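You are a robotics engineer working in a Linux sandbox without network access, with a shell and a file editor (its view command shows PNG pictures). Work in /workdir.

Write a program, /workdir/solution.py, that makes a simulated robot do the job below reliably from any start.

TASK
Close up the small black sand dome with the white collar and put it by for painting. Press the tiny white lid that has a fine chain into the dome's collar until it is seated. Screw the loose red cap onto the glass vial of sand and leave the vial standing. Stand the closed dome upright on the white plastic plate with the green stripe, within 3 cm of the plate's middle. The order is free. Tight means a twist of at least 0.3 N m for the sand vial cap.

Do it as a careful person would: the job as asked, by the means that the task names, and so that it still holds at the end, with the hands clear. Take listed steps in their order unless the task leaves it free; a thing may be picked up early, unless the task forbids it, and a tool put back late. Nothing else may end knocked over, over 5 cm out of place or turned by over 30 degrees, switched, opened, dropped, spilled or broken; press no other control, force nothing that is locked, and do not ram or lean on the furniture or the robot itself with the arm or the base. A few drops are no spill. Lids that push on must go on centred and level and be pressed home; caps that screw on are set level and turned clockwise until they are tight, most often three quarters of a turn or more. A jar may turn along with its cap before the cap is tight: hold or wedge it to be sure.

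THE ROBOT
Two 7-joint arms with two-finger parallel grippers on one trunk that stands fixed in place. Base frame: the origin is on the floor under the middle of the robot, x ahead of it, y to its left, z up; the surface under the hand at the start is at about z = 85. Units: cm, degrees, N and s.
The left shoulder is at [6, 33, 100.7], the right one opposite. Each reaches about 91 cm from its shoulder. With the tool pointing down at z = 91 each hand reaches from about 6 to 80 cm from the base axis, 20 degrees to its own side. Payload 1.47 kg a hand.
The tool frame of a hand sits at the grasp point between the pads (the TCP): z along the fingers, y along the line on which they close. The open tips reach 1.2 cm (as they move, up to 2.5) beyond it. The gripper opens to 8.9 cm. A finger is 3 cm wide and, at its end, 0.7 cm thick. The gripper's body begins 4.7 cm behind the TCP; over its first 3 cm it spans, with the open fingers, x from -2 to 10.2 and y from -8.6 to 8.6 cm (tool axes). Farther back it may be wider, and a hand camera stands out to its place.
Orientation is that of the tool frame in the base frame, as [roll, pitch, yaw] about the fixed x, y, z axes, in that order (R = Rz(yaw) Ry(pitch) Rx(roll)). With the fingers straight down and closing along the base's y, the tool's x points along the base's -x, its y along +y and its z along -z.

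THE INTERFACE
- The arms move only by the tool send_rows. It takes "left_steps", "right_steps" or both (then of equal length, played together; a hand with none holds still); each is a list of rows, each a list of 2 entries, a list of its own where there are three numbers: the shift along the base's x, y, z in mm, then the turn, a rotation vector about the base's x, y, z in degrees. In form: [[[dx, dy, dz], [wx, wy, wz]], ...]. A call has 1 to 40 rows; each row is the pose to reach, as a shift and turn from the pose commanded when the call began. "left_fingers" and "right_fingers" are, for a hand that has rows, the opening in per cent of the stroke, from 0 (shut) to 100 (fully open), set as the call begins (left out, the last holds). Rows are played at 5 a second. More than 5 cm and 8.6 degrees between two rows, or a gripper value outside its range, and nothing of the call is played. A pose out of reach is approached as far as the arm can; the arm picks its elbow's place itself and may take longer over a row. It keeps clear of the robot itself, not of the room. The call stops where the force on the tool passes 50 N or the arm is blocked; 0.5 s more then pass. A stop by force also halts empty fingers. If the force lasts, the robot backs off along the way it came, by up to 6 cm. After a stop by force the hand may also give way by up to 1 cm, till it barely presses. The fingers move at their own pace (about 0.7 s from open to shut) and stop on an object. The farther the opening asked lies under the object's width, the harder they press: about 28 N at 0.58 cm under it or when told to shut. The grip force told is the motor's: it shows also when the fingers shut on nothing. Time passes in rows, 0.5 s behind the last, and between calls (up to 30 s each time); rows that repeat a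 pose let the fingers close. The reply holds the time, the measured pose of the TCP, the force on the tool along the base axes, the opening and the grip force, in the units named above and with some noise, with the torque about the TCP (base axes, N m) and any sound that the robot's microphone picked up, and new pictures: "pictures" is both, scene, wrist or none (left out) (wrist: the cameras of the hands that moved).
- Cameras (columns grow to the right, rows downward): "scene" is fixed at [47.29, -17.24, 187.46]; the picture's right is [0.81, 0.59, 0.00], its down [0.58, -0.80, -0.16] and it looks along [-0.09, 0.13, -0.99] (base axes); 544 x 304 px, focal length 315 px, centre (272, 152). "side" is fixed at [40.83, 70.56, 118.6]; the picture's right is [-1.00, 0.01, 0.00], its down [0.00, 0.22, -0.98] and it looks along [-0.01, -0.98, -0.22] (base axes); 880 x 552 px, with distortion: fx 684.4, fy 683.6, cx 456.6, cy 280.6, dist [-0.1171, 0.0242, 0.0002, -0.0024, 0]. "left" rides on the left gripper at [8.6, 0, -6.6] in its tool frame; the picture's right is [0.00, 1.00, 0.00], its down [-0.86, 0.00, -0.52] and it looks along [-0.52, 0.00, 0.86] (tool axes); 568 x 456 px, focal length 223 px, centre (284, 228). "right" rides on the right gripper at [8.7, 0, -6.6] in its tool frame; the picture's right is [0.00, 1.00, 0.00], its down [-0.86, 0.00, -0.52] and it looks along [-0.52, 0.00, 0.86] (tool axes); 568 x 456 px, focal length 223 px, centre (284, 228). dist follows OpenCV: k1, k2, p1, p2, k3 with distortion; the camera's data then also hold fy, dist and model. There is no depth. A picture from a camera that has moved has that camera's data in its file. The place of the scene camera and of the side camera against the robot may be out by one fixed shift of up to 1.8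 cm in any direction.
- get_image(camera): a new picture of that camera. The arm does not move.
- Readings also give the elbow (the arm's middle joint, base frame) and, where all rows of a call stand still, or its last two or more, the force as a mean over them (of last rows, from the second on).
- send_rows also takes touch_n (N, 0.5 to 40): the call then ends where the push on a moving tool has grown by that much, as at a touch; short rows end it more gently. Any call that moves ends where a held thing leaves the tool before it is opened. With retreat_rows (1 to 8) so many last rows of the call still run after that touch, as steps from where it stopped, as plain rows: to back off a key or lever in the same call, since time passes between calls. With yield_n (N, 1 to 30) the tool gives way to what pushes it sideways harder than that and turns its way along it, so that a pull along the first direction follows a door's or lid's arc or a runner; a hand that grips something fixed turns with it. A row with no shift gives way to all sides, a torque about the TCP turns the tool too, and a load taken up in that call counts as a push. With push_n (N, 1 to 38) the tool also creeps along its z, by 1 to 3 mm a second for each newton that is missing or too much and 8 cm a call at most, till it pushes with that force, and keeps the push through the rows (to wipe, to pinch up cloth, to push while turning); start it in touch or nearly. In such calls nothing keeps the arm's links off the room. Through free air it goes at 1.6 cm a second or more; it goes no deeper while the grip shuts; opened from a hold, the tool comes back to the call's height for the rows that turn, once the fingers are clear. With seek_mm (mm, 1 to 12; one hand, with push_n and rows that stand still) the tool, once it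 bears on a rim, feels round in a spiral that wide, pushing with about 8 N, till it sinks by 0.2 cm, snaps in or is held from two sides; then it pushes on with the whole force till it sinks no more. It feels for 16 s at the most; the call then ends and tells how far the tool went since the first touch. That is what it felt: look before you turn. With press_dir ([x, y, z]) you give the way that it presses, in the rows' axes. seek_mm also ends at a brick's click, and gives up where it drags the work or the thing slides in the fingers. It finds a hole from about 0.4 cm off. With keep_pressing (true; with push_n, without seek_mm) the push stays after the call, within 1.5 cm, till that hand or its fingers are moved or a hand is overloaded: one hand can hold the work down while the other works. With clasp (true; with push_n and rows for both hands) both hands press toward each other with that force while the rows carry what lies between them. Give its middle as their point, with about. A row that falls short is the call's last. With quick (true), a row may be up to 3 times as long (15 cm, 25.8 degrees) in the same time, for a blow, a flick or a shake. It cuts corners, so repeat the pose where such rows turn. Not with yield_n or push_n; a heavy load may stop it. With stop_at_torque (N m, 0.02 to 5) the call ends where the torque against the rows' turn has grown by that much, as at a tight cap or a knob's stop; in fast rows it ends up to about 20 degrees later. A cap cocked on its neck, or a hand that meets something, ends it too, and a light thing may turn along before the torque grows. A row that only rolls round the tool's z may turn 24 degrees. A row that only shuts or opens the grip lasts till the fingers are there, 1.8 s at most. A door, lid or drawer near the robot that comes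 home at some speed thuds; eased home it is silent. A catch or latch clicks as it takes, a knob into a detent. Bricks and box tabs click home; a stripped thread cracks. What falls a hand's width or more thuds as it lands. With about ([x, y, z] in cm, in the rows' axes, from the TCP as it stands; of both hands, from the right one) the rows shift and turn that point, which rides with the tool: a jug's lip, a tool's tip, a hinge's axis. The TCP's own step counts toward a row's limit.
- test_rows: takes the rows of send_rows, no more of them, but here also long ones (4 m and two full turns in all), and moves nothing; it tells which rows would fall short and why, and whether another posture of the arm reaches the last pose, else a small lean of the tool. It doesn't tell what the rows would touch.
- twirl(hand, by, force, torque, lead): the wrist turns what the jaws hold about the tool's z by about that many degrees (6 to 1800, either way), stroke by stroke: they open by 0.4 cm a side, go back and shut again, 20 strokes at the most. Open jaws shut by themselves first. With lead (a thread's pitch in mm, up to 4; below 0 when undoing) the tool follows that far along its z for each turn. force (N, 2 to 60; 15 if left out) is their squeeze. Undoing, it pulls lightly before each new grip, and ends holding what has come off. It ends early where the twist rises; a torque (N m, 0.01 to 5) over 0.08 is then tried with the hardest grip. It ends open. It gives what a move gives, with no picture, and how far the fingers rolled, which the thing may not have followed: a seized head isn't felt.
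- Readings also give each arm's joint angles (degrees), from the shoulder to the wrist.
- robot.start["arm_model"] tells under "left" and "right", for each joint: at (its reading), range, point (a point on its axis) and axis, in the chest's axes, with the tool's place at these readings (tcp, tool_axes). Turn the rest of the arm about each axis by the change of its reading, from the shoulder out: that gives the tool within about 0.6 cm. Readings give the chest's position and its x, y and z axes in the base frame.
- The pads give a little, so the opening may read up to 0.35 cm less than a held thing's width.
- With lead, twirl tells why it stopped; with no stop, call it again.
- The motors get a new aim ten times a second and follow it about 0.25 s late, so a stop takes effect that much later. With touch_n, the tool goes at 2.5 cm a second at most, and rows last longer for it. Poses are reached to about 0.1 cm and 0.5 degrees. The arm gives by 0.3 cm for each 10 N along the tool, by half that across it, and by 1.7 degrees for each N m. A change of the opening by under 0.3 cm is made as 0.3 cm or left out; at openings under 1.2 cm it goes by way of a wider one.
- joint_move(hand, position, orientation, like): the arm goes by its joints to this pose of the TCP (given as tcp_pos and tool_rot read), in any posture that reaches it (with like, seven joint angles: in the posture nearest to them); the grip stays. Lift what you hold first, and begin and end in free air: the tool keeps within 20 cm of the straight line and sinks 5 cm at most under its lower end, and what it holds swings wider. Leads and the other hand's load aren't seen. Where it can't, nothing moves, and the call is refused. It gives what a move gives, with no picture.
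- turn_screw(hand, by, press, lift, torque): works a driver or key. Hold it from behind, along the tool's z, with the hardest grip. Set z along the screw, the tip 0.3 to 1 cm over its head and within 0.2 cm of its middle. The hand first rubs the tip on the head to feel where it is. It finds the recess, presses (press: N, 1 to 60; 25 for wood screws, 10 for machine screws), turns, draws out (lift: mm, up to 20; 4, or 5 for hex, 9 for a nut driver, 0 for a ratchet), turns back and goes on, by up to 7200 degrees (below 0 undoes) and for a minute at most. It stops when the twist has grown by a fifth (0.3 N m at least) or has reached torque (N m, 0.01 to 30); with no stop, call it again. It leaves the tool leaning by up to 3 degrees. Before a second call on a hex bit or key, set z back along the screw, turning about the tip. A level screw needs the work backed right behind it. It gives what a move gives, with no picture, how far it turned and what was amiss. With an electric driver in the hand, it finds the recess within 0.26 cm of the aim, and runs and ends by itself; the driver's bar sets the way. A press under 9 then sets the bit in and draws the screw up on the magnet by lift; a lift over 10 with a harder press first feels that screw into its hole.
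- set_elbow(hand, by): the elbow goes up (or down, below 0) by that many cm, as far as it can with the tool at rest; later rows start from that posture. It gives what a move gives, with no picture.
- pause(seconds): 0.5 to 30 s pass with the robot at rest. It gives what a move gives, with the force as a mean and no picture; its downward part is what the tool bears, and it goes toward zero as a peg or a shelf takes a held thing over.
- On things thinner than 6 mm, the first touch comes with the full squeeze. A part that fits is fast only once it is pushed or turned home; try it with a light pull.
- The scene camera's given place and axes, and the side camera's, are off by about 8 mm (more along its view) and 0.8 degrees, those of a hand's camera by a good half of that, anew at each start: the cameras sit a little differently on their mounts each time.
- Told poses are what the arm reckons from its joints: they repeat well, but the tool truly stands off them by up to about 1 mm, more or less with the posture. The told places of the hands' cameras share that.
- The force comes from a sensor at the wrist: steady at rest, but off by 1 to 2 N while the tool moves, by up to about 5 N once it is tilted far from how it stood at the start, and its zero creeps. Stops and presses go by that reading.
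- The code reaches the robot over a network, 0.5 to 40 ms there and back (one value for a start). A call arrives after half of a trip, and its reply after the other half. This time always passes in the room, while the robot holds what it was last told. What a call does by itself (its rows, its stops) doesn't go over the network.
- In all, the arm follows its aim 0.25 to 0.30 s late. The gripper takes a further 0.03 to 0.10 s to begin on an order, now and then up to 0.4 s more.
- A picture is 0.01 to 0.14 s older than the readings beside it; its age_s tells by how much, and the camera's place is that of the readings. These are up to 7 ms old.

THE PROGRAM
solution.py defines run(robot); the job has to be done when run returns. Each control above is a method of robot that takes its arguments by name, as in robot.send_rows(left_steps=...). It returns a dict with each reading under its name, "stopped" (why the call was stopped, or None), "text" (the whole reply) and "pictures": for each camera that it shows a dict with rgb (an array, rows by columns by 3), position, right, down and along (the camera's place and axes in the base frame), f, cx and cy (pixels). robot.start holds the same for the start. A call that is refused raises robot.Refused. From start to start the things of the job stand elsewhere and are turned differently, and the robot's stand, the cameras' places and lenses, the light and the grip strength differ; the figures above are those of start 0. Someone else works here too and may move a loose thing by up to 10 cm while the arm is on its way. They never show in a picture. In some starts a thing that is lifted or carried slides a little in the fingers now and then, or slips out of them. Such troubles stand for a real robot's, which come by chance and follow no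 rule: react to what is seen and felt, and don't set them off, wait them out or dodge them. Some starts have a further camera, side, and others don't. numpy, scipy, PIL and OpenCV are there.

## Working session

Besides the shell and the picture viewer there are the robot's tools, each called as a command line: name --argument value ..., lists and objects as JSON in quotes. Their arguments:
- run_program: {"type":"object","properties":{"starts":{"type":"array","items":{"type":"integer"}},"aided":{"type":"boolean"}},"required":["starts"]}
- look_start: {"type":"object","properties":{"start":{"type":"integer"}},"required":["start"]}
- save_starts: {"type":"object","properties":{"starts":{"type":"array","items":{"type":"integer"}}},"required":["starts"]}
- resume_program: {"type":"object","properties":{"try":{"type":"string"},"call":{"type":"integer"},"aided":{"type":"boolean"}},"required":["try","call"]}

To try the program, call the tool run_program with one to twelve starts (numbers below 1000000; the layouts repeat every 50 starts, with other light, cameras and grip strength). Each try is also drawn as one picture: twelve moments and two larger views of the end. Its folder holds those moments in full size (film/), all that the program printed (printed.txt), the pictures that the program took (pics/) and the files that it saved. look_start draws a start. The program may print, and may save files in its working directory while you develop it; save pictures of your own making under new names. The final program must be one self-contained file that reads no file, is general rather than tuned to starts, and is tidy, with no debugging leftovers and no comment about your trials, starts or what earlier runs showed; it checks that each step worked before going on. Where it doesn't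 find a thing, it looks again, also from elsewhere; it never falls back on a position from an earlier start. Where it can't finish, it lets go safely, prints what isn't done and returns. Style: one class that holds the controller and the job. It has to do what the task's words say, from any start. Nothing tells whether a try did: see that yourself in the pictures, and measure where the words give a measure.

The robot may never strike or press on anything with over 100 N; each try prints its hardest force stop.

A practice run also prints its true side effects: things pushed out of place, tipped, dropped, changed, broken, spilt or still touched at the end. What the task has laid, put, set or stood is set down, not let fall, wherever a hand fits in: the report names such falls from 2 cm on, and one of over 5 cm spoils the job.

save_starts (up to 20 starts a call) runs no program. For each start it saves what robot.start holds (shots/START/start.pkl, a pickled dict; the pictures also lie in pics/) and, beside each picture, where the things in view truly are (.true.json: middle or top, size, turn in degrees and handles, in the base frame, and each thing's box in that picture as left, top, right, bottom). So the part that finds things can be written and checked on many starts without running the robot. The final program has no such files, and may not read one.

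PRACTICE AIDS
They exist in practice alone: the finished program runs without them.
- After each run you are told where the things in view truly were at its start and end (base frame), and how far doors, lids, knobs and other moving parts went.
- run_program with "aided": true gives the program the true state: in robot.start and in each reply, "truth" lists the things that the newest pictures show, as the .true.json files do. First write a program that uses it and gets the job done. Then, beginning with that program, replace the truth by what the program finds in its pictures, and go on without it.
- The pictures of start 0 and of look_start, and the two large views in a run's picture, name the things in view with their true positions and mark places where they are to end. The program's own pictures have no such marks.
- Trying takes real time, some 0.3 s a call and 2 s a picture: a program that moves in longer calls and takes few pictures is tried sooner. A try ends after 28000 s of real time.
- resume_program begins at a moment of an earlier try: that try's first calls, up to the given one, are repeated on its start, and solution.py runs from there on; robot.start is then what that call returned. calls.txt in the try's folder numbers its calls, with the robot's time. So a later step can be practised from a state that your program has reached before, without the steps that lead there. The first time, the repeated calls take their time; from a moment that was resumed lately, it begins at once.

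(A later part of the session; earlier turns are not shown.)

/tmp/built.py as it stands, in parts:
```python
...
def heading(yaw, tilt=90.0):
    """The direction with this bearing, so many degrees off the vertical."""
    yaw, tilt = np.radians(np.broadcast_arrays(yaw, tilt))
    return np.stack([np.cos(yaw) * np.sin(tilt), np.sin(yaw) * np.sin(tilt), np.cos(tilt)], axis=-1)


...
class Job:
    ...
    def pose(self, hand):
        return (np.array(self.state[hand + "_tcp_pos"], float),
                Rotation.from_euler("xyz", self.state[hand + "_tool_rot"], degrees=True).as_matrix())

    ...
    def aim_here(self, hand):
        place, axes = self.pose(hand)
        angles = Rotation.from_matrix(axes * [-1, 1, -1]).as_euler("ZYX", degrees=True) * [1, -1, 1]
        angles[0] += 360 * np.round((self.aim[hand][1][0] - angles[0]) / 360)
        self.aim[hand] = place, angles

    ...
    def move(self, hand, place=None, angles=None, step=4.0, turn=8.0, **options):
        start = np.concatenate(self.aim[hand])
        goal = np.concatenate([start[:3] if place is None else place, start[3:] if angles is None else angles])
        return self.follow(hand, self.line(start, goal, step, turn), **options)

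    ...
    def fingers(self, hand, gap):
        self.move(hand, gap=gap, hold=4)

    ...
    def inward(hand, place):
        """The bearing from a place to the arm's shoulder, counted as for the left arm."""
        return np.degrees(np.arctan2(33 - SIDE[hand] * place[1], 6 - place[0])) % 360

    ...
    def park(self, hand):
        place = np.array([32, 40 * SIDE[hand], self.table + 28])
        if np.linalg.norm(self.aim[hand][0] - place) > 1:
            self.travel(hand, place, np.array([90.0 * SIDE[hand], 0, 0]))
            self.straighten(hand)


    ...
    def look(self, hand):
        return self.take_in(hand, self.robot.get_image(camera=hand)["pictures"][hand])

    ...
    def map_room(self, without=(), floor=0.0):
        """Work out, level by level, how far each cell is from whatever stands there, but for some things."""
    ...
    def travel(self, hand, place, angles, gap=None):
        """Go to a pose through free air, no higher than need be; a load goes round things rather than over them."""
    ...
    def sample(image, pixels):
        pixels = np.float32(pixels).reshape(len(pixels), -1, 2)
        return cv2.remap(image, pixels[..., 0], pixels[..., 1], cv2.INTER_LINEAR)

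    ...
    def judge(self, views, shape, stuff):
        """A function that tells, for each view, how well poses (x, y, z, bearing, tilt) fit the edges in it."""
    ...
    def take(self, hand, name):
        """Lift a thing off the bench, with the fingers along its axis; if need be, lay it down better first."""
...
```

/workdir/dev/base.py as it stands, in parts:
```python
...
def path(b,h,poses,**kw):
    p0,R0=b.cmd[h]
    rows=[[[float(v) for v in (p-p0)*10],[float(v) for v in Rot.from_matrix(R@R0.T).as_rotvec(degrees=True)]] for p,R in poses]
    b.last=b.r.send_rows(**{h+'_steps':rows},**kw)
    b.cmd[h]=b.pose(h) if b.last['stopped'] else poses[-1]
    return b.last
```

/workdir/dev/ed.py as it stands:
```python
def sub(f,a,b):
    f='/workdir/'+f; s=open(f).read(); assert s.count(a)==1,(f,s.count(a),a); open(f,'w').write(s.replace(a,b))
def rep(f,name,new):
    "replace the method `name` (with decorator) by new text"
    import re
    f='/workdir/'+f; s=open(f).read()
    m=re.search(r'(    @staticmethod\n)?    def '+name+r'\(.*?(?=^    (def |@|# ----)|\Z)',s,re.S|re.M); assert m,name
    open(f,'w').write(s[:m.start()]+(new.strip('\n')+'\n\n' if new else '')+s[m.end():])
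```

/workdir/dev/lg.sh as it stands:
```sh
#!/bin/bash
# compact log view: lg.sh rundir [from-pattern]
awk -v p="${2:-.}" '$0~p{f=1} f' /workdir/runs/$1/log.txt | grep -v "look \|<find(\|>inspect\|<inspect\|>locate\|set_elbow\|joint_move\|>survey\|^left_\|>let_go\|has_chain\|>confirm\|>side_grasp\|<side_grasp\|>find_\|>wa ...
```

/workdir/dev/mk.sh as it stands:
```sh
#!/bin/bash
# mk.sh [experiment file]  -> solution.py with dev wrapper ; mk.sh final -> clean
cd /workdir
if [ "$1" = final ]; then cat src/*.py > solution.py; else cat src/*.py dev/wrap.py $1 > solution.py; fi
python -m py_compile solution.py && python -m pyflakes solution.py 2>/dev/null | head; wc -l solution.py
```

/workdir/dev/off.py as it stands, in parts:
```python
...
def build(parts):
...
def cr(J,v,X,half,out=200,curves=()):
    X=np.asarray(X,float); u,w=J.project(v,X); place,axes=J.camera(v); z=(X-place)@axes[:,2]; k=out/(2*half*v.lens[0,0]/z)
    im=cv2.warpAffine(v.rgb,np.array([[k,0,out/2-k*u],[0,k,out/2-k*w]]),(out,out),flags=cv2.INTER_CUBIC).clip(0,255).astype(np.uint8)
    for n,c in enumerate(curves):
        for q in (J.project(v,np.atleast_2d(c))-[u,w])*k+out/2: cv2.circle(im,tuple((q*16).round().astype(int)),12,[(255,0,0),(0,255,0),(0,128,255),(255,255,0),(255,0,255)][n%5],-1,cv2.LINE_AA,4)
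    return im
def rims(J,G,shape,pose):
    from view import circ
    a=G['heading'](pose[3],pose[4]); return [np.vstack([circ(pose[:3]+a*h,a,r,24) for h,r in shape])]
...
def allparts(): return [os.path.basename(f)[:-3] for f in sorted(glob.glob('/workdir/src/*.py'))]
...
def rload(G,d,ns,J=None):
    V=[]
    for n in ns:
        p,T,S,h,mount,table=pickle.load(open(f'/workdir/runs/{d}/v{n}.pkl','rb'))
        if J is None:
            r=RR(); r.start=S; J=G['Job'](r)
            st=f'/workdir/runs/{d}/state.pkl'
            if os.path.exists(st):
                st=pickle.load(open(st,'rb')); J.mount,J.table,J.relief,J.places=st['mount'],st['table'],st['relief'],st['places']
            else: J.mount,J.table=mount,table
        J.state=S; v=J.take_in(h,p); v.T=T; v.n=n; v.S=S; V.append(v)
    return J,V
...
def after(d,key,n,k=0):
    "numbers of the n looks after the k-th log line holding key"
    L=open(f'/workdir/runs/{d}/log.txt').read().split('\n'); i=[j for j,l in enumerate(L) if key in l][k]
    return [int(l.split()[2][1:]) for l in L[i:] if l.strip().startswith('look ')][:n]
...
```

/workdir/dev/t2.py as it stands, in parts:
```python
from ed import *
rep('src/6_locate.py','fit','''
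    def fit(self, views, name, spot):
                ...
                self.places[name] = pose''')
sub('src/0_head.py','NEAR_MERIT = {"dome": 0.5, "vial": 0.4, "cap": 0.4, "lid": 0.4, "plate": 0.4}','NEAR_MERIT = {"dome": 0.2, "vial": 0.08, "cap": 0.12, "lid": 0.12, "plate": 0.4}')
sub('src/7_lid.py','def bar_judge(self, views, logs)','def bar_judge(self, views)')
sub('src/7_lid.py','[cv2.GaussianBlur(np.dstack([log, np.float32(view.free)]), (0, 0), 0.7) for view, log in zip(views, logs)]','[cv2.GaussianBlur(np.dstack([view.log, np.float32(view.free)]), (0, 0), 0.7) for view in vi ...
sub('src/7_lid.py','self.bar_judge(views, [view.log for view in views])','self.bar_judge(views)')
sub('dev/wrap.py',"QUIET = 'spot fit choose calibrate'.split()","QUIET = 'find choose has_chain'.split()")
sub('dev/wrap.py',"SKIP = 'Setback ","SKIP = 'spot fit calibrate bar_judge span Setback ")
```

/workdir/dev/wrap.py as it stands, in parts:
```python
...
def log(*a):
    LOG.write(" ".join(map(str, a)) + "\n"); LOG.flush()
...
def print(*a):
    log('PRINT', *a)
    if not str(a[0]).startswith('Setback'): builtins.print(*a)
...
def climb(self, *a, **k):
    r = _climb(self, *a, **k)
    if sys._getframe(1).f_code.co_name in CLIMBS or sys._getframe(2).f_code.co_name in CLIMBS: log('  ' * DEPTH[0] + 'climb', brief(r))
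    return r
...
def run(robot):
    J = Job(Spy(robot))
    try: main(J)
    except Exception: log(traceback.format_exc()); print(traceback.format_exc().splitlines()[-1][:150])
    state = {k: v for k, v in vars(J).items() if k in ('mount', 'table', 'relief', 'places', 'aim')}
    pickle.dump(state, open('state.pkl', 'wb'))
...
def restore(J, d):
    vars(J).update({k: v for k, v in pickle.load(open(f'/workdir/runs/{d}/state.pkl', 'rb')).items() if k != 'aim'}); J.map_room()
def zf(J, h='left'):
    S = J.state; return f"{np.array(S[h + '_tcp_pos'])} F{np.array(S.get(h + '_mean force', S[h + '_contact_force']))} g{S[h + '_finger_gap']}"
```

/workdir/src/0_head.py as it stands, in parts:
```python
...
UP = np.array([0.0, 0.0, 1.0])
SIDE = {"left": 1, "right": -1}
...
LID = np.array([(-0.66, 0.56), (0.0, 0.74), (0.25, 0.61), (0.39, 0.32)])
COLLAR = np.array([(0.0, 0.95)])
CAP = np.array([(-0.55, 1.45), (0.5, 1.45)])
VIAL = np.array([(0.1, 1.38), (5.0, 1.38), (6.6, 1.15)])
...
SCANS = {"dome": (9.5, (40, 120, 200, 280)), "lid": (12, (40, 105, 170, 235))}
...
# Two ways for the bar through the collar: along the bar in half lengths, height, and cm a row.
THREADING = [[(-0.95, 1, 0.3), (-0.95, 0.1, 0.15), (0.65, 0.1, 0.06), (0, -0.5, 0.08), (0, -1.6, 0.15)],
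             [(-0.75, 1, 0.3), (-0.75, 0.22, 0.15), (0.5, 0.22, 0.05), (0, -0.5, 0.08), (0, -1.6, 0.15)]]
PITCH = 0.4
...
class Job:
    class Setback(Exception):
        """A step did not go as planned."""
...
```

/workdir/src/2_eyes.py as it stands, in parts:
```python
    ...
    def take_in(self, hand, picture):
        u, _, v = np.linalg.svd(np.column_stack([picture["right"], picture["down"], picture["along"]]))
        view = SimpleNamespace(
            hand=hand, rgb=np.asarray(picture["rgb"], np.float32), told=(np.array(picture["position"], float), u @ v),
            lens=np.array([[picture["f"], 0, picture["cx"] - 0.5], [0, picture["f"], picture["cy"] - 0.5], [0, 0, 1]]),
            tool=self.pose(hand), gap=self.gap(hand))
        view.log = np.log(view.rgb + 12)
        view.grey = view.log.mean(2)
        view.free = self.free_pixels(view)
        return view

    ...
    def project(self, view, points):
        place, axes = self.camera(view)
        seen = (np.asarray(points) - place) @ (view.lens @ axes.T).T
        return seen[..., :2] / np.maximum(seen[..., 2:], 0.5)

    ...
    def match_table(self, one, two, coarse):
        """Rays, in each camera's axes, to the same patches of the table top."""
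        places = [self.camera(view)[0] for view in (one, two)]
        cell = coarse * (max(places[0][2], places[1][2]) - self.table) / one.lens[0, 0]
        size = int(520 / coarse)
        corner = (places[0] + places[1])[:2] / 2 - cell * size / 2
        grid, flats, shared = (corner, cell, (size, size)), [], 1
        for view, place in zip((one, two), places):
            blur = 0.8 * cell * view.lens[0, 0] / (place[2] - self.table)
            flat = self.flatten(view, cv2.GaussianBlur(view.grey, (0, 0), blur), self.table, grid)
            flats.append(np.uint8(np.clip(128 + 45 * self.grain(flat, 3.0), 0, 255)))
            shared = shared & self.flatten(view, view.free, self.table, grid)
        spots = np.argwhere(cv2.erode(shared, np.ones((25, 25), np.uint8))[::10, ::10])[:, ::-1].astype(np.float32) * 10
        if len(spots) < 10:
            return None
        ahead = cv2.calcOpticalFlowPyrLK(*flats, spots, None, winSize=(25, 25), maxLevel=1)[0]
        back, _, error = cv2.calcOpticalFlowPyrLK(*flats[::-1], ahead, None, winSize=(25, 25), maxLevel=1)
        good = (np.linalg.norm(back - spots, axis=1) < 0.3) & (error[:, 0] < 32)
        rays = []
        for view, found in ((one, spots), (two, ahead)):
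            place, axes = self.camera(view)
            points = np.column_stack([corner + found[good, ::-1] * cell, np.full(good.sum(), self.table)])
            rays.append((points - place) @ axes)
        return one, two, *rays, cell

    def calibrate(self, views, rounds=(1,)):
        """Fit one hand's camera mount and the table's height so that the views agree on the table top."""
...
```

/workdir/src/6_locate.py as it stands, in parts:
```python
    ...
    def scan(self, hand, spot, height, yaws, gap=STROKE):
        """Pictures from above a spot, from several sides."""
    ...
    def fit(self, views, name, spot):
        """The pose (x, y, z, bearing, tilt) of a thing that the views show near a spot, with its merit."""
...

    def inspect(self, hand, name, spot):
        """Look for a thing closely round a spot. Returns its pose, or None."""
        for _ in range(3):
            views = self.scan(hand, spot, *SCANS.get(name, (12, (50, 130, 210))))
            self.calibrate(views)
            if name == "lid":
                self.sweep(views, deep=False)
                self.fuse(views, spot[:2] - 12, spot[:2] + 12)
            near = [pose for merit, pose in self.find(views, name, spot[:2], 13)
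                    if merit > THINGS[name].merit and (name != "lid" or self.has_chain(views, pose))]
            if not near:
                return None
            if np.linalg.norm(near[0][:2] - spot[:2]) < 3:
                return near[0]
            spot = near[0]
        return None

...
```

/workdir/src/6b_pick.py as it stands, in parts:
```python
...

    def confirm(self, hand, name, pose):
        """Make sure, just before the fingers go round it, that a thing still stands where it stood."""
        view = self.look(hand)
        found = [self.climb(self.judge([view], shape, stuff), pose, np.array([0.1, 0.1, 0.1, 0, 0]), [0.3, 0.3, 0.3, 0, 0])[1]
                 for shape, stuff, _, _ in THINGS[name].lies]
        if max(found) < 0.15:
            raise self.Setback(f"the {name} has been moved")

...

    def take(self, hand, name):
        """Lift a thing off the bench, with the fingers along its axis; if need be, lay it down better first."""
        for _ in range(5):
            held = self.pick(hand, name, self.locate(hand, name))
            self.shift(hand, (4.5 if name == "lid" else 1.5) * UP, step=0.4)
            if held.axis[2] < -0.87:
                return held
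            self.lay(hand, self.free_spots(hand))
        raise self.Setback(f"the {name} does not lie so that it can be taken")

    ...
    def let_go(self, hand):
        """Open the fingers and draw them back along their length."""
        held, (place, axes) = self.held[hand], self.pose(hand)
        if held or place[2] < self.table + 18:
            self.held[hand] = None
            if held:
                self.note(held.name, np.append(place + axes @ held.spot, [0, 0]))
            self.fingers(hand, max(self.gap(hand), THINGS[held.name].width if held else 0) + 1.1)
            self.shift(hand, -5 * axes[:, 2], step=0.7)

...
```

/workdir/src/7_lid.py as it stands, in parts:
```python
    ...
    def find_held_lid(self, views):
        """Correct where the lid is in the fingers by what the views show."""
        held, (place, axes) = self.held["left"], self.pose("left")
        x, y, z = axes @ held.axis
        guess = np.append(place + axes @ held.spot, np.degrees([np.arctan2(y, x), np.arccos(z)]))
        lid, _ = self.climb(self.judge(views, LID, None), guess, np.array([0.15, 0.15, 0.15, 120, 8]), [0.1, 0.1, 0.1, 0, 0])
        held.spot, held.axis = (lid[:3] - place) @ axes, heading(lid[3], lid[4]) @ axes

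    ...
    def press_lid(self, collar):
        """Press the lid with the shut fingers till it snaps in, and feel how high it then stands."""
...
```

View /tmp/a.png

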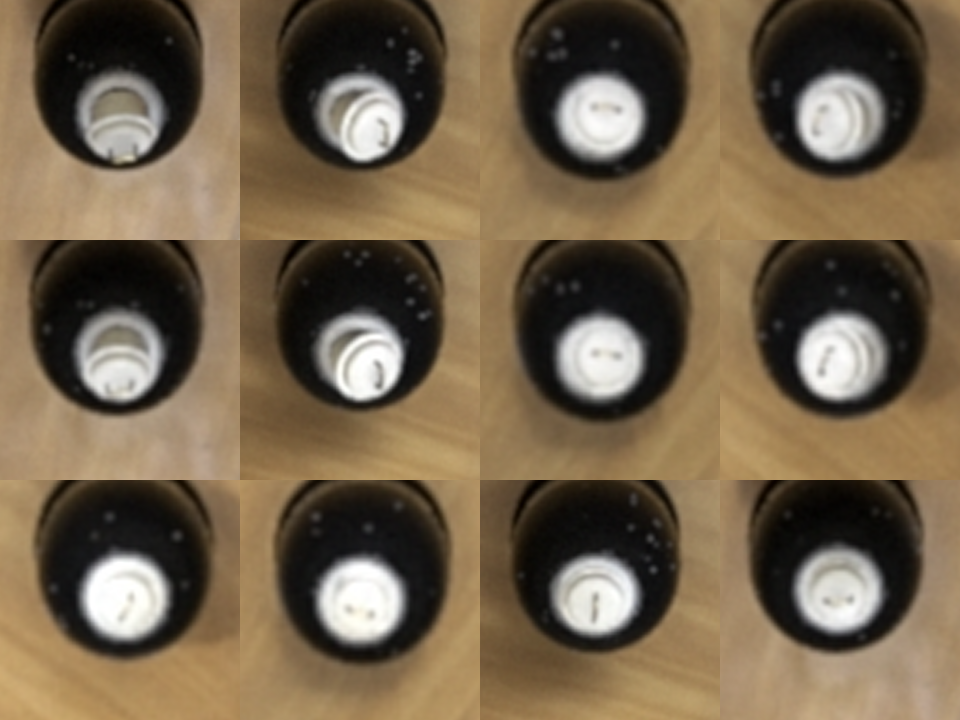

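```bash
cd /workdir; cat > dev/tr.sh <<'E'
#!/bin/bash
# tr.sh rundir "name|name" from to : truth changes over looks
python - "$@" <<'P'
import sys,re
d,names=sys.argv[1],sys.argv[2].split('|'); a=int(sys.argv[3]) if len(sys.argv)>3 else 0; b=int(sys.argv[4]) if len(sys.argv)>4 else 9999
last={}
for l in open(f'/workdir/runs/{d}/log.txt'):
    m=re.match(r'\s*look (\w) v(\d+)',l)
    if not m or not a<=int(m[2])<=b: continue
    out=''
    for n in names:
        t=re.search(r'\['+n+r' (\[.*?\])( tilt=\d+| axis=\[.*?\])?',l)
        if t and last.get(n)!=t[0]: last[n]=t[0]; out+=' '+t[0][1:].replace(', ',' ')
    if out: print(m[1],m[2],out)
P
E
chmod +x dev/tr.sh; dev/lg.sh 042_start1 close_dome 150 | grep -v "climb" | head -60; dev/tr.sh 042_start1 "dome|lid|toggle" 50 210 | awk 'NR%3==1' | head -30
```

```text
>close_dome() #26 t=65
 <locate = [55.81 11.71 89.4]
 <shows([55.81 11.71 89.4 ],white) = False
 <locate = [49.37 -14.32 84.91]
 >take(left,lid) #42 t=125
 <locate = [73.4 26.44 86.11 92.4 76. ]
 >pick(left,lid,[73.4 26.44 86.11 92.4 76. ]) #50 t=146
 <choose(left,1.96,grasps) = ([73.11 27.59 87.9 ],[104. -62. 0.],25.84)
 mv l #54 [73.14, 27.62, 88.33] [104. -62. 0.] F [0.1, 0.0, 0.0] Tz -0.03 g 1.97 0.1 
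 mv l #55 [73.15, 27.63, 87.84] [104. -62. 0.] F [0.1, -0.1, 0.6] Tz -0.05 g 1.97 0.1 stop 
 holds lid True 1.4 18.4
 >thread_lid([55.81 11.71 89.4 ]) #58 t=178
 <choose(right,0,<88>) = ([45.98 8.29 93.12],[-195 0 -55],0.00)
 <choose(right,0,<24>) = ([52.12 1.99 93.12],[-145 0 -55],0.00)
 <find_bar = ([55.64 11.6 91.36],[0.9 0.38 -0.22],0.41)
 >tug([56.1 13.23 94.03],[55.81 11.71 89.4 ]) #68 t=216
 <tug = False
 <find_bar = ([55.86 11.57 91.19],[0.83 0.52 -0.21],0.46)
 >tug([56.05 13.38 94.04],[55.81 11.71 89.4 ]) #95 t=259
 <tug = False
 <find_bar = ([55.74 11.75 91.27],[0.92 0.3 -0.24],0.45)
 >tug([56.12 13.34 93.98],[55.81 11.71 89.4 ]) #122 t=301
 <tug = False
 <find_bar = ([55.84 11.64 91.25],[0.87 0.4 -0.29],0.45)
 >tug([56.08 13.42 93.93],[55.81 11.71 89.4 ]) #149 t=344
 <tug = False
 <find_bar = ([55.78 11.75 91.13],[0.89 0.36 -0.28],0.45)
 >tug([56.1 13.39 94. ],[55.81 11.71 89.4 ]) #176 t=386
 <tug = False
 !thread_lid Setback('the bar does not go through the collar') #196
 !close_dome Setback('the bar does not go through the collar') #196
PRINT Setback: the bar does not go through the collar
>recover() #196 t=403
 holds lid True 1.4 18.8
 >free_spots(left) #201 t=415
 <free_spots = (([44. 15. 85.07],-4.41),([44. 18. 85.07],-4.15),([47. 18. 85.07],-4.13),([47. 21. 85.07],-4.02)..)
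 >lay(left,(([44. 15. 85.07],-4.41),([44. 18. 85.07],-4.15),([47. 18. 85.07],-4.13),([47. 21. 85.07],-4.02)..)) #201 t=415
 <choose(left,1.96,(([44. 16.22 90.5 ],[90. -62. 0.],-3.44),([44. 16.77 89.93],[270. 30. 0.],1.62),([44. 19.22 90.5 ],[90. -62. 0.],-3.18),([44. 19.77
 mv l #204 [44.05, 16.63, 87.46] [90. -62. 0.] F [0.3, 0.4, 0.5] Tz -0.03 g 1.4 17.9 stop 
>close_dome() #206 t=437
 <locate = [55.8 11.74 89.38]
 <shows([55.8 11.74 89.38],white) = False
 <locate = [49.39 -14.32 84.87]
 >take(left,lid) #221 t=466
l 50  dome [55.9 11.8 87.2] tilt=0 lid [73.6 26.3 86.0] tilt=76 toggle [71.9 25.4 85.6] axis=[0.19 0.98 0.06]
l 66  toggle [55.7 11.5 91.3] axis=[-0.87 -0.42 -0.26]
r 74  lid [56.0 11.8 91.7] tilt=4 toggle [56.1 11.8 89.6] axis=[-0.42 0.84 0.34]
r 80  lid [56.0 11.8 92.2] tilt=4 toggle [56.2 11.5 89.6] axis=[0.18 -0.15 0.97]
r 86  lid [56.0 11.8 92.7] tilt=4 toggle [56.0 11.6 89.7] axis=[0.74 -0.49 0.47]
r 92  lid [56.0 11.8 94.1] tilt=4 toggle [56.0 11.7 91.1] axis=[0.76 -0.48 0.44]
r 99  lid [55.9 11.9 91.6] tilt=4 toggle [56.3 11.6 89.6] axis=[0.49 -0.11 -0.86]
r 105  lid [55.9 11.9 92.0] tilt=4 toggle [56.4 11.5 89.6] axis=[-0.07 0.58 -0.81]
r 111  lid [56.0 11.9 92.5] tilt=4 toggle [55.9 11.7 89.7] axis=[0.15 0.9 0.41]
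r 117  lid [55.9 11.9 94.1] tilt=4 toggle [55.9 11.7 91.3] axis=[0.15 0.9 0.41]
r 124  lid [56.0 11.9 91.0] tilt=4 toggle [56.2 11.8 88.2] axis=[0.11 0.94 0.31]
r 130  lid [56.0 11.9 91.8] tilt=4 toggle [55.9 11.7 89.0] axis=[0.2 0.94 0.27]
r 136  lid [56.1 11.9 92.3] tilt=4 toggle [55.7 11.7 89.5] axis=[0.28 0.93 0.24]
r 142  lid [56.0 11.9 92.7] tilt=4 toggle [55.7 11.7 89.9] axis=[0.26 0.94 0.21]
r 151  lid [56.0 11.9 91.0] tilt=4 toggle [56.2 11.8 88.2] axis=[0.0 0.98 0.19]
r 157  lid [56.0 11.9 91.8] tilt=4 toggle [56.0 11.8 89.0] axis=[0.07 0.98 0.16]
r 163  lid [56.0 11.9 92.2] tilt=4 toggle [55.7 11.7 89.4] axis=[0.23 0.96 0.14]
r 169  lid [56.0 11.9 92.7] tilt=4 toggle [55.7 11.6 89.9] axis=[0.23 0.97 0.12]
l 174  toggle [55.9 11.8 91.2] axis=[0.16 0.9 0.42]
r 182  lid [56.0 11.9 91.7] tilt=4 toggle [56.0 11.7 88.9] axis=[0.24 0.92 0.32]
r 188  lid [56.1 11.9 92.2] tilt=4 toggle [55.7 11.7 89.4] axis=[0.28 0.91 0.32]
r 194  lid [56.0 11.9 92.6] tilt=4 toggle [55.7 11.7 89.8] axis=[0.28 0.92 0.27]
```

```bash
cd /workdir; dev/lg.sh 042_start11 cap_vial 170 | head -75; dev/tr.sh 042_start11 "cap|vial" 120 300; echo; grep -n "climb\|>pick\|PRINT" runs/042_start22/log.txt | tail -22 | cut -c1-120; dev/tr.sh 042_start22 "dome" 100 300
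```

```text
>cap_vial() #127 t=314
 <locate = [47.52 -8.16 84.89]
 <shows([47.52 -8.16 91.99],red) = False
 <choose(left,4.50,<19>) = ([47.84 -6.65 88.91],[77.89 -75. 0. ],2.07)
 >take(right,cap) #134 t=327
 <locate = [50.96 -22.97 85.59]
 >pick(right,cap,[50.96 -22.97 85.59]) #141 t=344
 <choose(right,4.06,grasps) = ([50.96 -22.97 87.64],[-167. -0. 0.],0.00)
 mv r #143 [50.95, -22.99, 88.08] [-167. -0. 0.] F [0.2, 0.0, 0.4] Tz 0.0 g 4.07 0.0 
 mv r #144 [50.99, -22.99, 87.62] [-167. -0. 0.] F [0.2, 0.0, 0.2] Tz -0.01 g 4.07 0.1 
 holds cap True 2.88 16.9
 STOP 147 stopped in row 19 (right hand): the held thing left the tool; the commanded pose is now the measured one
 mv r #147 [44.39, -22.81, 95.76] [-271. -0. 0.] F [0.1, 0.2, 0.0] Tz -0.01 g 2.38 0.0 stop [31 -14 -16 132 -4 61 109] [44.4 -22.8 95.9 -270.6] clock: 360.3
 !cap_vial Setback('stopped in row 19 (right hand): the held thing left the tool; the commanded pose is now the measured one') #147
PRINT Setback: stopped in row 19 (right hand): the held thing left the tool; the commanded pose is now the measured one
>recover() #147 t=360
 holds cap False 2.38 0.0
>cap_vial() #149 t=364
 <locate = [47.5 -8.16 84.86]
 <shows([47.5 -8.16 91.96],red) = False
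 <choose(left,4.50,<19>) = ([47.82 -6.65 88.88],[77.9 -75. 0. ],2.07)
 >take(right,cap) #158 t=386
 <locate = [45.37 -22.11 85.52]
 >pick(right,cap,[45.37 -22.11 85.52]) #166 t=406
 <choose(right,4.06,grasps) = ([45.37 -22.11 87.58],[-164. -0. 0.],0.00)
 mv r #168 [45.39, -22.15, 87.94] [-164. -0. 0.] F [0.2, 0.1, 0.1] Tz 0.0 g 4.03 0.1 
 mv r #169 [45.39, -22.16, 87.63] [-164. -0. 0.] F [-0.1, 0.0, 0.1] Tz 0.0 g 4.03 0.0 
 holds cap True 2.92 17.0
 STOP 172 stopped in row 18 (right hand): the held thing left the tool; the commanded pose is now the measured one
 mv r #172 [44.57, -22.64, 94.39] [-270. -0. -0.] F [-0.1, -0.1, 0.1] Tz -0.01 g 2.23 0.0 stop [-25 -15 38 134 11 59 97] [44.4 -22.8 95.9 -270.6] clock: 422.6
 !cap_vial Setback('stopped in row 18 (right hand): the held thing left the tool; the commanded pose is now the measured one') #172
PRINT Setback: stopped in row 18 (right hand): the held thing left the tool; the commanded pose is now the measured one
>recover() #172 t=423
 holds cap False 2.23 0.0
 HEARD thud
>cap_vial() #174 t=427
 <locate = [47.5 -8.16 84.86]
 <shows([47.5 -8.16 91.96],red) = False
 <choose(left,4.50,<19>) = ([47.83 -6.64 88.88],[77.9 -75. 0. ],2.07)
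 >take(right,cap) #182 t=446
 <locate = [43.18 -22.83 85.58]
 >pick(right,cap,[43.18 -22.83 85.58]) #190 t=467
 <choose(right,4.06,grasps) = ([43.18 -22.83 87.63],[-164. -0. 0.],0.00)
 mv r #192 [43.17, -22.83, 88.02] [-164. -0. 0.] F [0.2, 0.1, 0.3] Tz 0.01 g 4.07 0.1 
 mv r #193 [43.19, -22.84, 87.59] [-164. -0. 0.] F [0.0, -0.1, 0.2] Tz 0.0 g 4.07 0.2 
 holds cap True 2.88 16.5
 >hold_vial([47.5 -8.16 84.86],[47.83 -6.64 88.88],[77.9 -75. 0. ]) #196 t=484
 climb ([47.46 -8.25 84.85],0.31)
 climb ([47.5 -8.16 84.86],-0.15)
 mv l #199 [47.81, -6.7, 88.86] [78. -75. 0.] F [-0.5, -0.3, -0.3] Tz 0.06 g 4.54 0.0 
 holds vial True 2.77 27.3
 >set_cap([47.5 -8.16 84.86],[-270.6]) #201 t=496
 mv r #203 [46.95, -8.12, 94.18] [-271. -0. 0.] F [0.2, -0.2, 0.8] Tz -0.01 g 2.88 16.2 stop 
 >feel_in(right,[47.5 -8.15 94.18],0.20) #203 t=505
 mv r #204 [47.45, -8.15, 93.93] [-271. -0. 0.] F [0.4, 1.3, 0.4] Tz 0.0 g 2.88 16.7 
 mv r #205 [47.5, -8.12, 93.72] [-271. 0. 0.] F [0.4, 0.9, 0.6] Tz 0.01 g 2.88 16.5 stop 
 climb ([47.44 -8.17 91.71 56.79 -1.97],0.59)
 climb ([47.44 -8.17 91.71 58.43 -1.72],0.59)
 climb ([47.45 -8.17 91.71 76.17 -1.62],0.59)
 <examine_cap = [47.44 -8.17 91.71 56.79 -1.97]
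 >tighten([47.44 -8.17 91.71 56.79 -1.97],-242.10,-299.10) #213 t=519
 mv r #214 [47.41, -8.25, 95.78] [-242. 0. 0.] F [0.1, -0.2, 0.2] Tz 0.0 g 3.82 0.2 
 mv r #215 [47.43, -8.26, 93.75] [-242. 0. 0.] F [0.2, 0.0, 0.3] Tz -0.01 g 3.82 0.0 
 holds cap True 2.88 28.1
 mv r #217 [47.43, -8.22, 93.7] [-299. 0. 0.] F [1.2, 0.4, 0.2] Tz 0.0 g 2.88 28.3 
 mv r #219 [47.4, -8.25, 93.7] [-242. 0. 0.] F [0.1, 0.1, 0.1] Tz -0.01 g 3.82 0.1 
 holds cap True 2.92 27.6
 mv r #221 [47.43, -8.21, 93.65] [-299. 0. 0.] F [0.3, 0.1, 0.1] Tz 0.01 g 2.92 27.6 
 mv r #223 [47.44, -8.22, 93.67] [-242. 0. 0.] F [0.2, 0.0, 0.3] Tz -0.01 g 3.85 0.0 
 holds cap True 2.92 28.2
 mv r #225 [47.45, -8.19, 93.65] [-299. 0. 0.] F [0.6, -0.1, 3.1] Tz 0.02 g 2.92 27.9 
 mv r #227 [47.44, -8.19, 93.62] [-242. 0. 0.] F [0.3, 0.2, 0.2] Tz 0.0 g 3.82 0.1 
 holds cap True 2.88 28.0
 mv r #229 [47.44, -8.17, 93.57] [-299. 0. 0.] F [1.7, 1.0, 0.0] Tz 0.0 g 2.88 28.2 
 mv r #231 [47.44, -8.2, 93.56] [-242. 0. 0.] F [0.2, 0.0, 0.0] Tz 0.0 g 3.82 0.1 
l 121  cap [51.0 -23.0 85.5] tilt=0 vial [47.6 -8.1 88.3] tilt=0
l 154  cap [45.4 -22.1 85.5] tilt=180
l 178  cap [43.2 -22.9 85.5] tilt=0
l 198  cap [44.4 -22.9 93.8] tilt=0
r 209  cap [47.5 -8.2 91.7] tilt=1 vial [47.5 -8.2 88.3] tilt=1
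r 247  cap [47.5 -8.2 91.4] tilt=1 vial [47.5 -8.1 88.3] tilt=1

56:    >pick(left,lid,[68.57 16.64 86.14 90.54 76.  ]) #50 t=146
73:      climb ([ 44.8  -11.39  89.05   0.     0.  ],0.58)
74:      climb ([ 44.69 -11.47  89.14   0.     0.  ],0.61)
75:      climb ([ 45.06 -11.72  89.21   0.     0.  ],0.76)
81:      climb ([ 44.81 -11.33  89.03   0.     0.  ],0.33)
83:      climb ([ 44.71 -11.31  89.08   0.     0.  ],0.43)
85:      climb ([ 44.69 -11.33  89.2    0.     0.  ],0.49)
93:      climb ([ 45.06 -11.53  89.43   0.     0.  ],0.32)
95:        climb ([ 45.13 -11.44  91.37  22.44  -5.79],0.45)
113:    >pick(left,lid,[ 45.02 -11.25  90.14  28.66   0.  ]) #93 t=255
270:    >pick(right,dome,[ 45.05 -11.57  89.47   0.     0.  ]) #142 t=369
274:        climb ([ 44.94 -11.66  89.28   0.     0.  ],0.14)
275:        climb ([ 44.95 -11.66  89.3    0.     0.  ],0.14)
280:PRINT Setback: the dome has been moved
411:    >pick(right,dome,[ 45.04 -11.56  89.49   0.     0.  ]) #169 t=442
415:        climb ([ 44.93 -11.65  89.26   0.     0.  ],0.14)
416:        climb ([ 44.93 -11.65  89.27   0.     0.  ],0.14)
421:PRINT Setback: the dome has been moved
552:    >pick(right,dome,[ 45.05 -11.57  89.49   0.     0.  ]) #196 t=515
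556:        climb ([ 44.87 -11.66  89.16   0.     0.  ],0.30)
557:        climb ([ 44.87 -11.66  89.17   0.     0.  ],0.30)
l 114  dome [45.1 -11.7 87.2] tilt=0
l 210  dome [37.1 1.2 87.5] tilt=0
```

```bash
cd /workdir/dev; cat > t.py <<'E'
from off import *
from PIL import Image
G=build(allparts()); ims=[]
for d,k in (('042_start22',0),('042_start22',2),('042_start13',0),('042_start0',1)):
    n=after(d,'>confirm',1,k); J,V=rload(G,d,n); v=V[0]; X=np.array(v.T['sand dome']['centre'])+[0,0,2.15]
    v.rgb=v.rgb*(0.6+0.4*v.free[...,None])
    ims.append(cr(J,v,X,5,240,rims(J,G,G['COLLAR'],np.append(X,[0,0]))))
d='042_start11'
for k in (1,2):
    ns=after(d,'>take(right,cap)',3,k); J,V=rload(G,d,ns); print(ns)
    for v in V: ims.append(cr(J,v,v.T['sand vial cap']['centre'],2.5,240))
    ims.append(ims[-1]*0)
Image.fromarray(np.vstack([np.hstack(ims[i:i+4]) for i in range(0,len(ims),4)])).save('/tmp/a.png')
E
python t.py
```

```text
[162, 164, 166]
[186, 188, 190]
```

View /tmp/a.png

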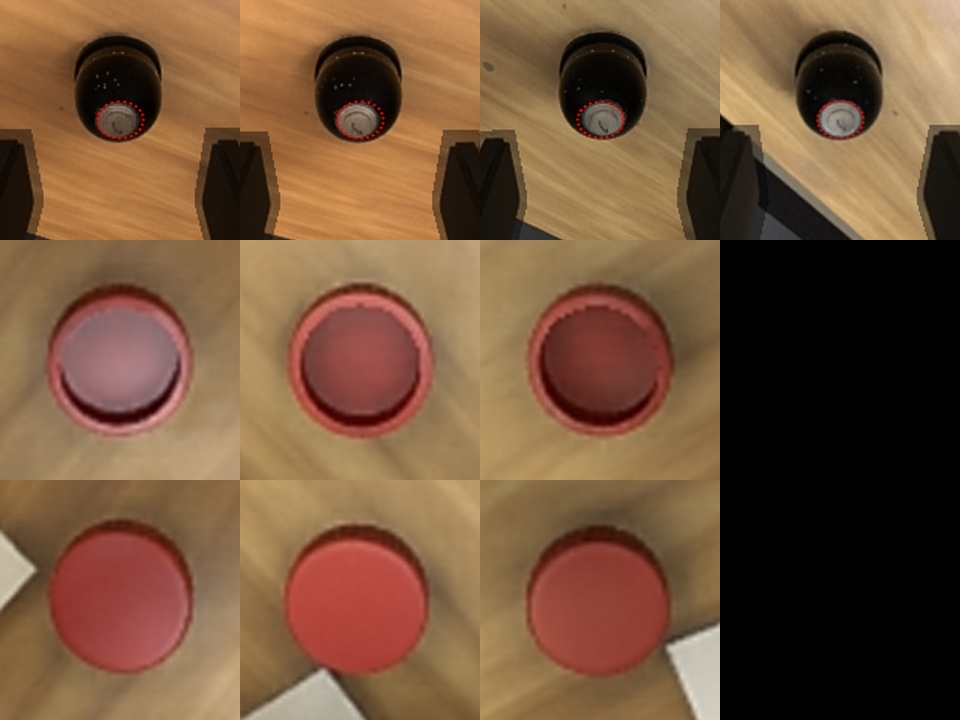

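```bash
cd /workdir/dev; cp -r ../src src_bak2; cat > /tmp/e.py <<'E'
import sys; sys.path.insert(0,'/workdir/dev')
from ed import *
sub('src/2_eyes.py','''            hand=hand, rgb=np.asarray(picture["rgb"], np.float32), told=(np.array(picture["position"], float), u @ v),
''','''            hand=hand, log=np.log(np.float32(picture["rgb"]) + 12), told=(np.array(picture["position"], float), u @ v),
''')
sub('src/2_eyes.py','''        view.log = np.log(view.rgb + 12)
''','')
sub('src/2_eyes.py','''        return one, two, *rays, cell
''','''        return SimpleNamespace(told=one.told), SimpleNamespace(told=two.told), *rays, cell
''')
sub('src/6_locate.py','''            self.calibrate(views)
''','''            if len(self.matches[hand]) < 40:
                self.calibrate(views)
''')
sub('dev/off.py',"v.T=T; v.n=n;","v.rgb=np.float32(p['rgb']); v.T=T; v.n=n;")
sub('dev/wrap.py',"    state = {k","    import resource; log('RSS', resource.getrusage(0).ru_maxrss // 1024, 'CPU', time.process_time())\n    state = {k")
E
python /tmp/e.py
cat > t.py <<'E'
from off import *
from PIL import Image
G=build(allparts()); ims=[]; heading=G['heading']
BODY=np.array([(-4.25,2.2),(-2.0,2.15),(-1.1,1.8),(-0.4,1.2)])
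import re
for d in sorted(os.path.basename(f) for f in glob.glob('/workdir/runs/04[0-2]*')+glob.glob('/workdir/runs/039*')):
    L=open(f'/workdir/runs/{d}/log.txt').read()
    for k,m in enumerate(re.finditer(r'>confirm\(\w+,(\w+),\[(.*?)\]',L)):
        if m[1]!='dome': continue
        n=after(d,'>confirm',1,k); J,V=rload(G,d,n); v=V[0]; X=np.array(m[2].split(),float)
        me=J.judge([v],BODY,'black')
        print(d,[round(J.climb(me,X+[dx,dy,0,0,0],np.array([.1,.1,.1,0,0]),[.3,.3,.3,0,0])[1],2) for dx,dy in ((0,0),(.5,0),(0,.5),(1,0),(0,1),(2,0),(5,0))])
        if len(ims)<4: ims.append(cr(J,v,X-[0,0,2],4,240,rims(J,G,BODY,X)))
Image.fromarray(np.hstack(ims)).save('/tmp/a.png')
for d in sorted(os.path.basename(f) for f in glob.glob('/workdir/runs/042*')+glob.glob('/workdir/runs/039*')):
    L=open(f'/workdir/runs/{d}/log.txt').read()
    for k,m in enumerate(re.finditer(r'>pick\(right,cap,\[(.*?)\]',L)):
        ns=[int(x) for x in re.findall(r'look r v(\d+)',L[:m.start()])[-3:]]; J,V=rload(G,d,ns); X=np.array(m[1].split(),float)
        ring=X[:3]+[0,0,.55]+heading(np.arange(0,360,15))*1.05
        print(d,V[0].T.get('sand vial cap',{}).get('tilt'),[round(float(np.ptp(J.sample(v.log[...,0].copy(),J.project(v,ring)))),2) for v in V])
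E
python t.py
```

```text
039_start11 [np.float64(0.44), np.float64(0.35), np.float64(0.36), np.float64(0.04), np.float64(0.05), np.float64(-0.02), np.float64(-0.15)]Traceback (most recent call last):
  File "/workdir/dev/t.py", line 13, in <module>
    if len(ims)<4: ims.append(cr(J,v,X-[0,0,2],4,240,rims(J,G,BODY,X)))
                                     ~^~~~~~~~
ValueError: operands could not be broadcast together with shapes (5,) (3,) 
```

View /tmp/a.png

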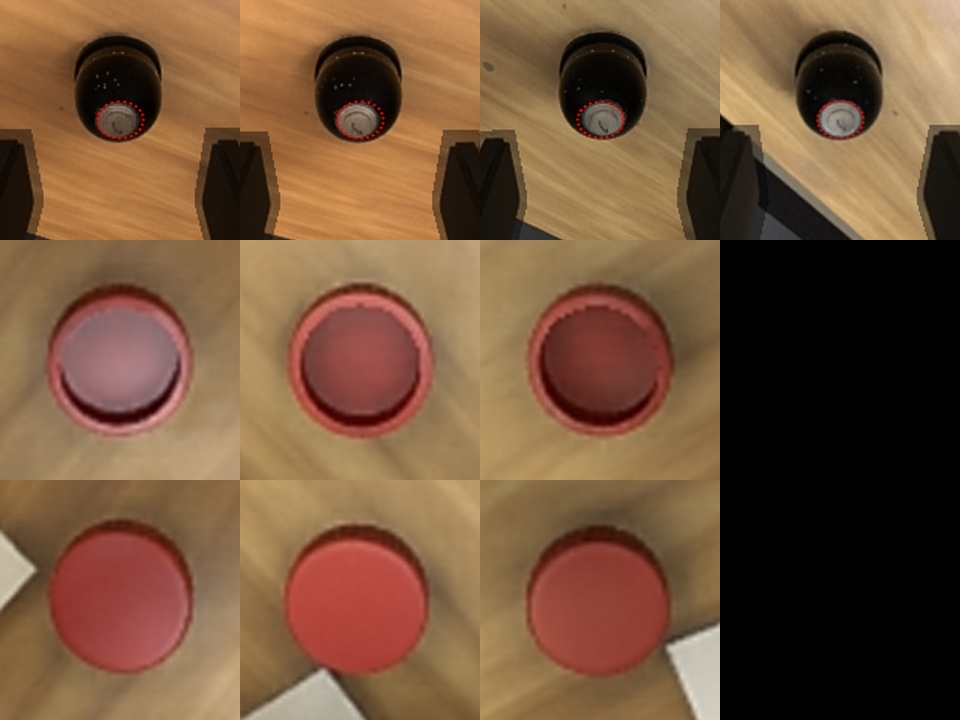

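```bash
cd /workdir/dev; sed -i 's/X-\[0,0,2\]/X[:3]-[0,0,2]/; s/print(d,\[round(J.climb/print(d,np.array([round(J.climb/; s/(5,0))\])/(5,0))]))/' t.py; python t.py
```

```text
039_start11 [ 0.44  0.35  0.36  0.04  0.05 -0.02 -0.15]
039_start17 [ 0.5   0.42  0.43  0.04  0.21  0.05 -0.15]
039_start3 [ 0.56  0.48  0.48  0.05  0.05  0.05 -0.15]
042_start0 [ 0.46  0.38  0.4   0.04  0.21  0.02 -0.15]
042_start13 [ 0.53  0.42  0.44  0.03  0.03  0.03 -0.15]
042_start22 [ 0.54  0.44  0.43  0.06  0.01  0.05 -0.12]
042_start22 [ 0.56  0.48  0.46  0.06  0.01  0.04 -0.13]
042_start22 [ 0.53  0.44  0.44  0.06  0.01  0.05 -0.1 ]
042_start5 [ 0.45  0.36  0.38  0.04  0.03  0.03 -0.15]
039_start11 0 [0.16, 0.17, 0.23]
039_start17 0 [0.2, 0.19, 0.24]
039_start3 0 [0.17, 0.2, 0.21]
039_start3 0 [0.13, 0.24, 0.09]
042_start0 0 [0.18, 0.18, 0.21]
042_start11 0 [0.15, 0.16, 0.22]
042_start11 180 [0.9, 0.63, 0.6]
042_start11 0 [0.18, 0.1, 0.13]
042_start13 0 [0.21, 0.17, 0.2]
042_start14 0 [0.17, 0.18, 0.25]
042_start2 0 [0.2, 0.2, 0.22]
042_start5 0 [0.18, 0.18, 0.23]
```

```bash
cd /workdir; cat > /tmp/e.py <<'E'
import sys; sys.path.insert(0,'/workdir/dev')
from ed import *
sub('src/0_head.py','''CAP = np''','''BODY = np.array([(-4.25, 2.2), (-2.0, 2.15), (-1.1, 1.8), (-0.4, 1.2)])
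CAP = np''')
sub('src/0_head.py','(0, -0.5, 0.08), (0, -1.6, 0.15)],','(0, -0.5, 0.08), (0, -2, 0.15)],')
sub('src/0_head.py','(0, -0.5, 0.08), (0, -1.6, 0.15)]]','(0, -0.5, 0.08), (0, -2, 0.15)]]')
rep('src/6b_pick.py','confirm','''
    def confirm(self, hand, name, pose):
        """Make sure, just before the fingers go round it, that the dome or the vial still stands where it stood."""
        merits = self.judge([self.look(hand)], *((BODY, "black") if name == "dome" else (VIAL, None)))
        if self.climb(merits, pose, np.array([0.1, 0.1, 0.1, 0, 0]), [0.3, 0.3, 0.3, 0, 0])[1] < 0.15:
            raise self.Setback(f"the {name} has been moved")
''')
sub('src/6b_pick.py','''            if held.axis[2] < -0.87:''','''            if -held.axis[2] > (0.87 if name == "lid" else 0.99):''')
sub('src/6b_pick.py','''np.append(place + axes @ held.spot, [0, 0]))''','''self.carried(hand, held))''')
sub('src/6b_pick.py','''    def take(self, hand, name):''','''    def carried(self, hand, held):
        """The pose of a thing in the fingers."""
        place, axes = self.pose(hand)
        x, y, z = axes @ held.axis
        return np.append(place + axes @ held.spot, np.degrees([np.arctan2(y, x), np.arctan2(np.hypot(x, y), z)]))

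    def take(self, hand, name):''')
sub('src/7_lid.py','''        x, y, z = axes @ held.axis
        guess = np.append(place + axes @ held.spot, np.degrees([np.arctan2(y, x), np.arccos(z)]))
        lid, _ = self.climb(self.judge(views, LID, None), guess, np.array([0.15, 0.15, 0.15, 120, 8]), [0.1, 0.1, 0.1, 0, 0])
''','''        lid, _ = self.climb(self.judge(views, LID, None), self.carried("left", held),
                            np.array([0.15, 0.15, 0.15, 120, 8]), [0.1, 0.1, 0.1, 0, 0])
''')
sub('src/6_locate.py','''    def inspect(self''','''    def orient_cap(self, cap):
        """The cap's pose with its axis toward the closed face. The open face shows by the shadow inside it."""
        if cap[4]:
            wrong = "cap" in self.places and heading(*cap[3:]) @ heading(*self.places["cap"][3:]) < 0
        else:
            ring = cap[:3] + 0.55 * UP + 1.05 * heading(np.arange(0, 360, 15))
            wrong = np.median([np.ptp(self.sample(view.log, self.project(view, ring))[..., 0]) for view in self.views]) > 0.4
        return np.append(cap[:3], [cap[3] + 180, 180 - cap[4]]) if wrong else cap

    def inspect(self''')
sub('src/6_locate.py','''                return near[0]
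''','''                return self.orient_cap(near[0]) if name == "cap" else near[0]
''')
E
python /tmp/e.py
cat > /tmp/x.py <<'E'
SHOW=('dome','lid')
def main(J):
    restore(J,D); J.places={}; J.matches={h:[] for h in SIDE}; J.map_room()
    for h in SIDE: J.aim[h]=(J.aim[h][0],np.array([SIDE[h]*170.,0,0])); J.aim_here(h)
    J.park('right')
    J.look('left'); c=np.array(J.robot.T['sand dome']['centre'])+[0,0,2.15]
    V=J.scan('left',c,*SCANS['dome']); collar=J.fit(V,'dome',c[:2])[0][:3]; log('collar',collar); collar[2]=J.table+4.35; log(collar)
    y0=J.inward('left',collar)
    J.travel('left',collar+5*UP,np.array([y0-45,0,0]),2.8)
    for yaw in (-45,45,-45,45,0,90):
        J.move('left',collar+4.2*UP,np.array([y0+yaw,0,0]))
        J.move('left',collar+2.7*UP,step=0.2,touch_n=2)
        try: J.fingers('left',1.2)
        except J.Setback as e: log(e)
        log('PINCH',yaw,zf(J),J.state['left_finger_force'])
        J.fingers('left',2.8); J.move('left',collar+4.2*UP); J.look('left')
    J.press_lid(collar); J.look('left'); log(J.seated)
E
(echo "D='042_start5'"; cat /tmp/x.py) > /tmp/y.py; dev/mk.sh /tmp/y.py
```

```text
1319 solution.py
```

resume_program --try "042_start5" --call 181 --aided true

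```text
start 5: the program ran to its end; ended at 565 s after 62 calls; force stops 0; side effects: none; picture: runs/043_start5/film.png
truly, at the start (base frame, cm): sand dome middle [57.2, -5.8, 87.2], turned 63.0 degrees; sand vial middle [51.2, -13.2, 88.3], turned -29.0 degrees; styrene plate middle [44.3, -27.5, 85.2], turned -175.0 degrees; sand vial cap middle [56.0, -23.0, 85.5], turned -90.0 degrees; pin vice middle [61.7, -15.3, 85.4], turned 84.0 degrees; fine paint brush middle [64.9, -27.4, 85.3], turned 82.0 degrees
truly, at the end (base frame, cm): sand dome middle [55.8, 3.4, 87.2], turned 41.0 degrees; sand vial middle [51.2, -13.2, 88.3], turned -29.0 degrees; styrene plate middle [44.3, -27.5, 85.2], turned -175.0 degrees; chained dome lid middle [55.8, 3.4, 89.2], turned 8.0 degrees; brass wire offcut middle [61.0, -3.5, 85.2], turned -88.0 degrees; ruled memo pad middle [69.7, 13.5, 85.2], turned -128.0 degrees; steam dome middle [74.5, 10.6, 89.4], turned -124.0 degrees; pin vice middle [61.7, -15.3, 85.4], turned 84.0 degrees; red marking pen middle [68.7, 22.6, 85.3], turned 136.0 degrees; glue cap middle [77.2, 18.7, 92.0], turned -78.0 degrees; small parts bag middle [72.4, 21.4, 85.2]; cement brush cap middle [80.6, 13.7, 88.3], turned -94.0 degrees; glue bottle middle [77.2, 18.7, 89.1], turned -78.0 degrees; sand vial cap middle [56.0, -23.0, 85.5], turned -90.0 degrees; cement bottle middle [80.6, 13.7, 86.9], turned -94.0 degrees; engine black jar lid middle [75.0, -18.0, 88.8], turned -90.0 degrees
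truly, parts that move: smokebox door turns from 0 (shut) to 100 (open) degrees: 0 at the start, 0 to 0 on the way, 0 at the end; leading wheels turns from 0 (shut) to 360 (open) degrees: -0 at the start, -0 to -0 on the way, -0 at the end; parts box lid turns from 0 (shut) to 105 (open) degrees: -0 at the start, -0 to -0 on the way, -0 at the end
```

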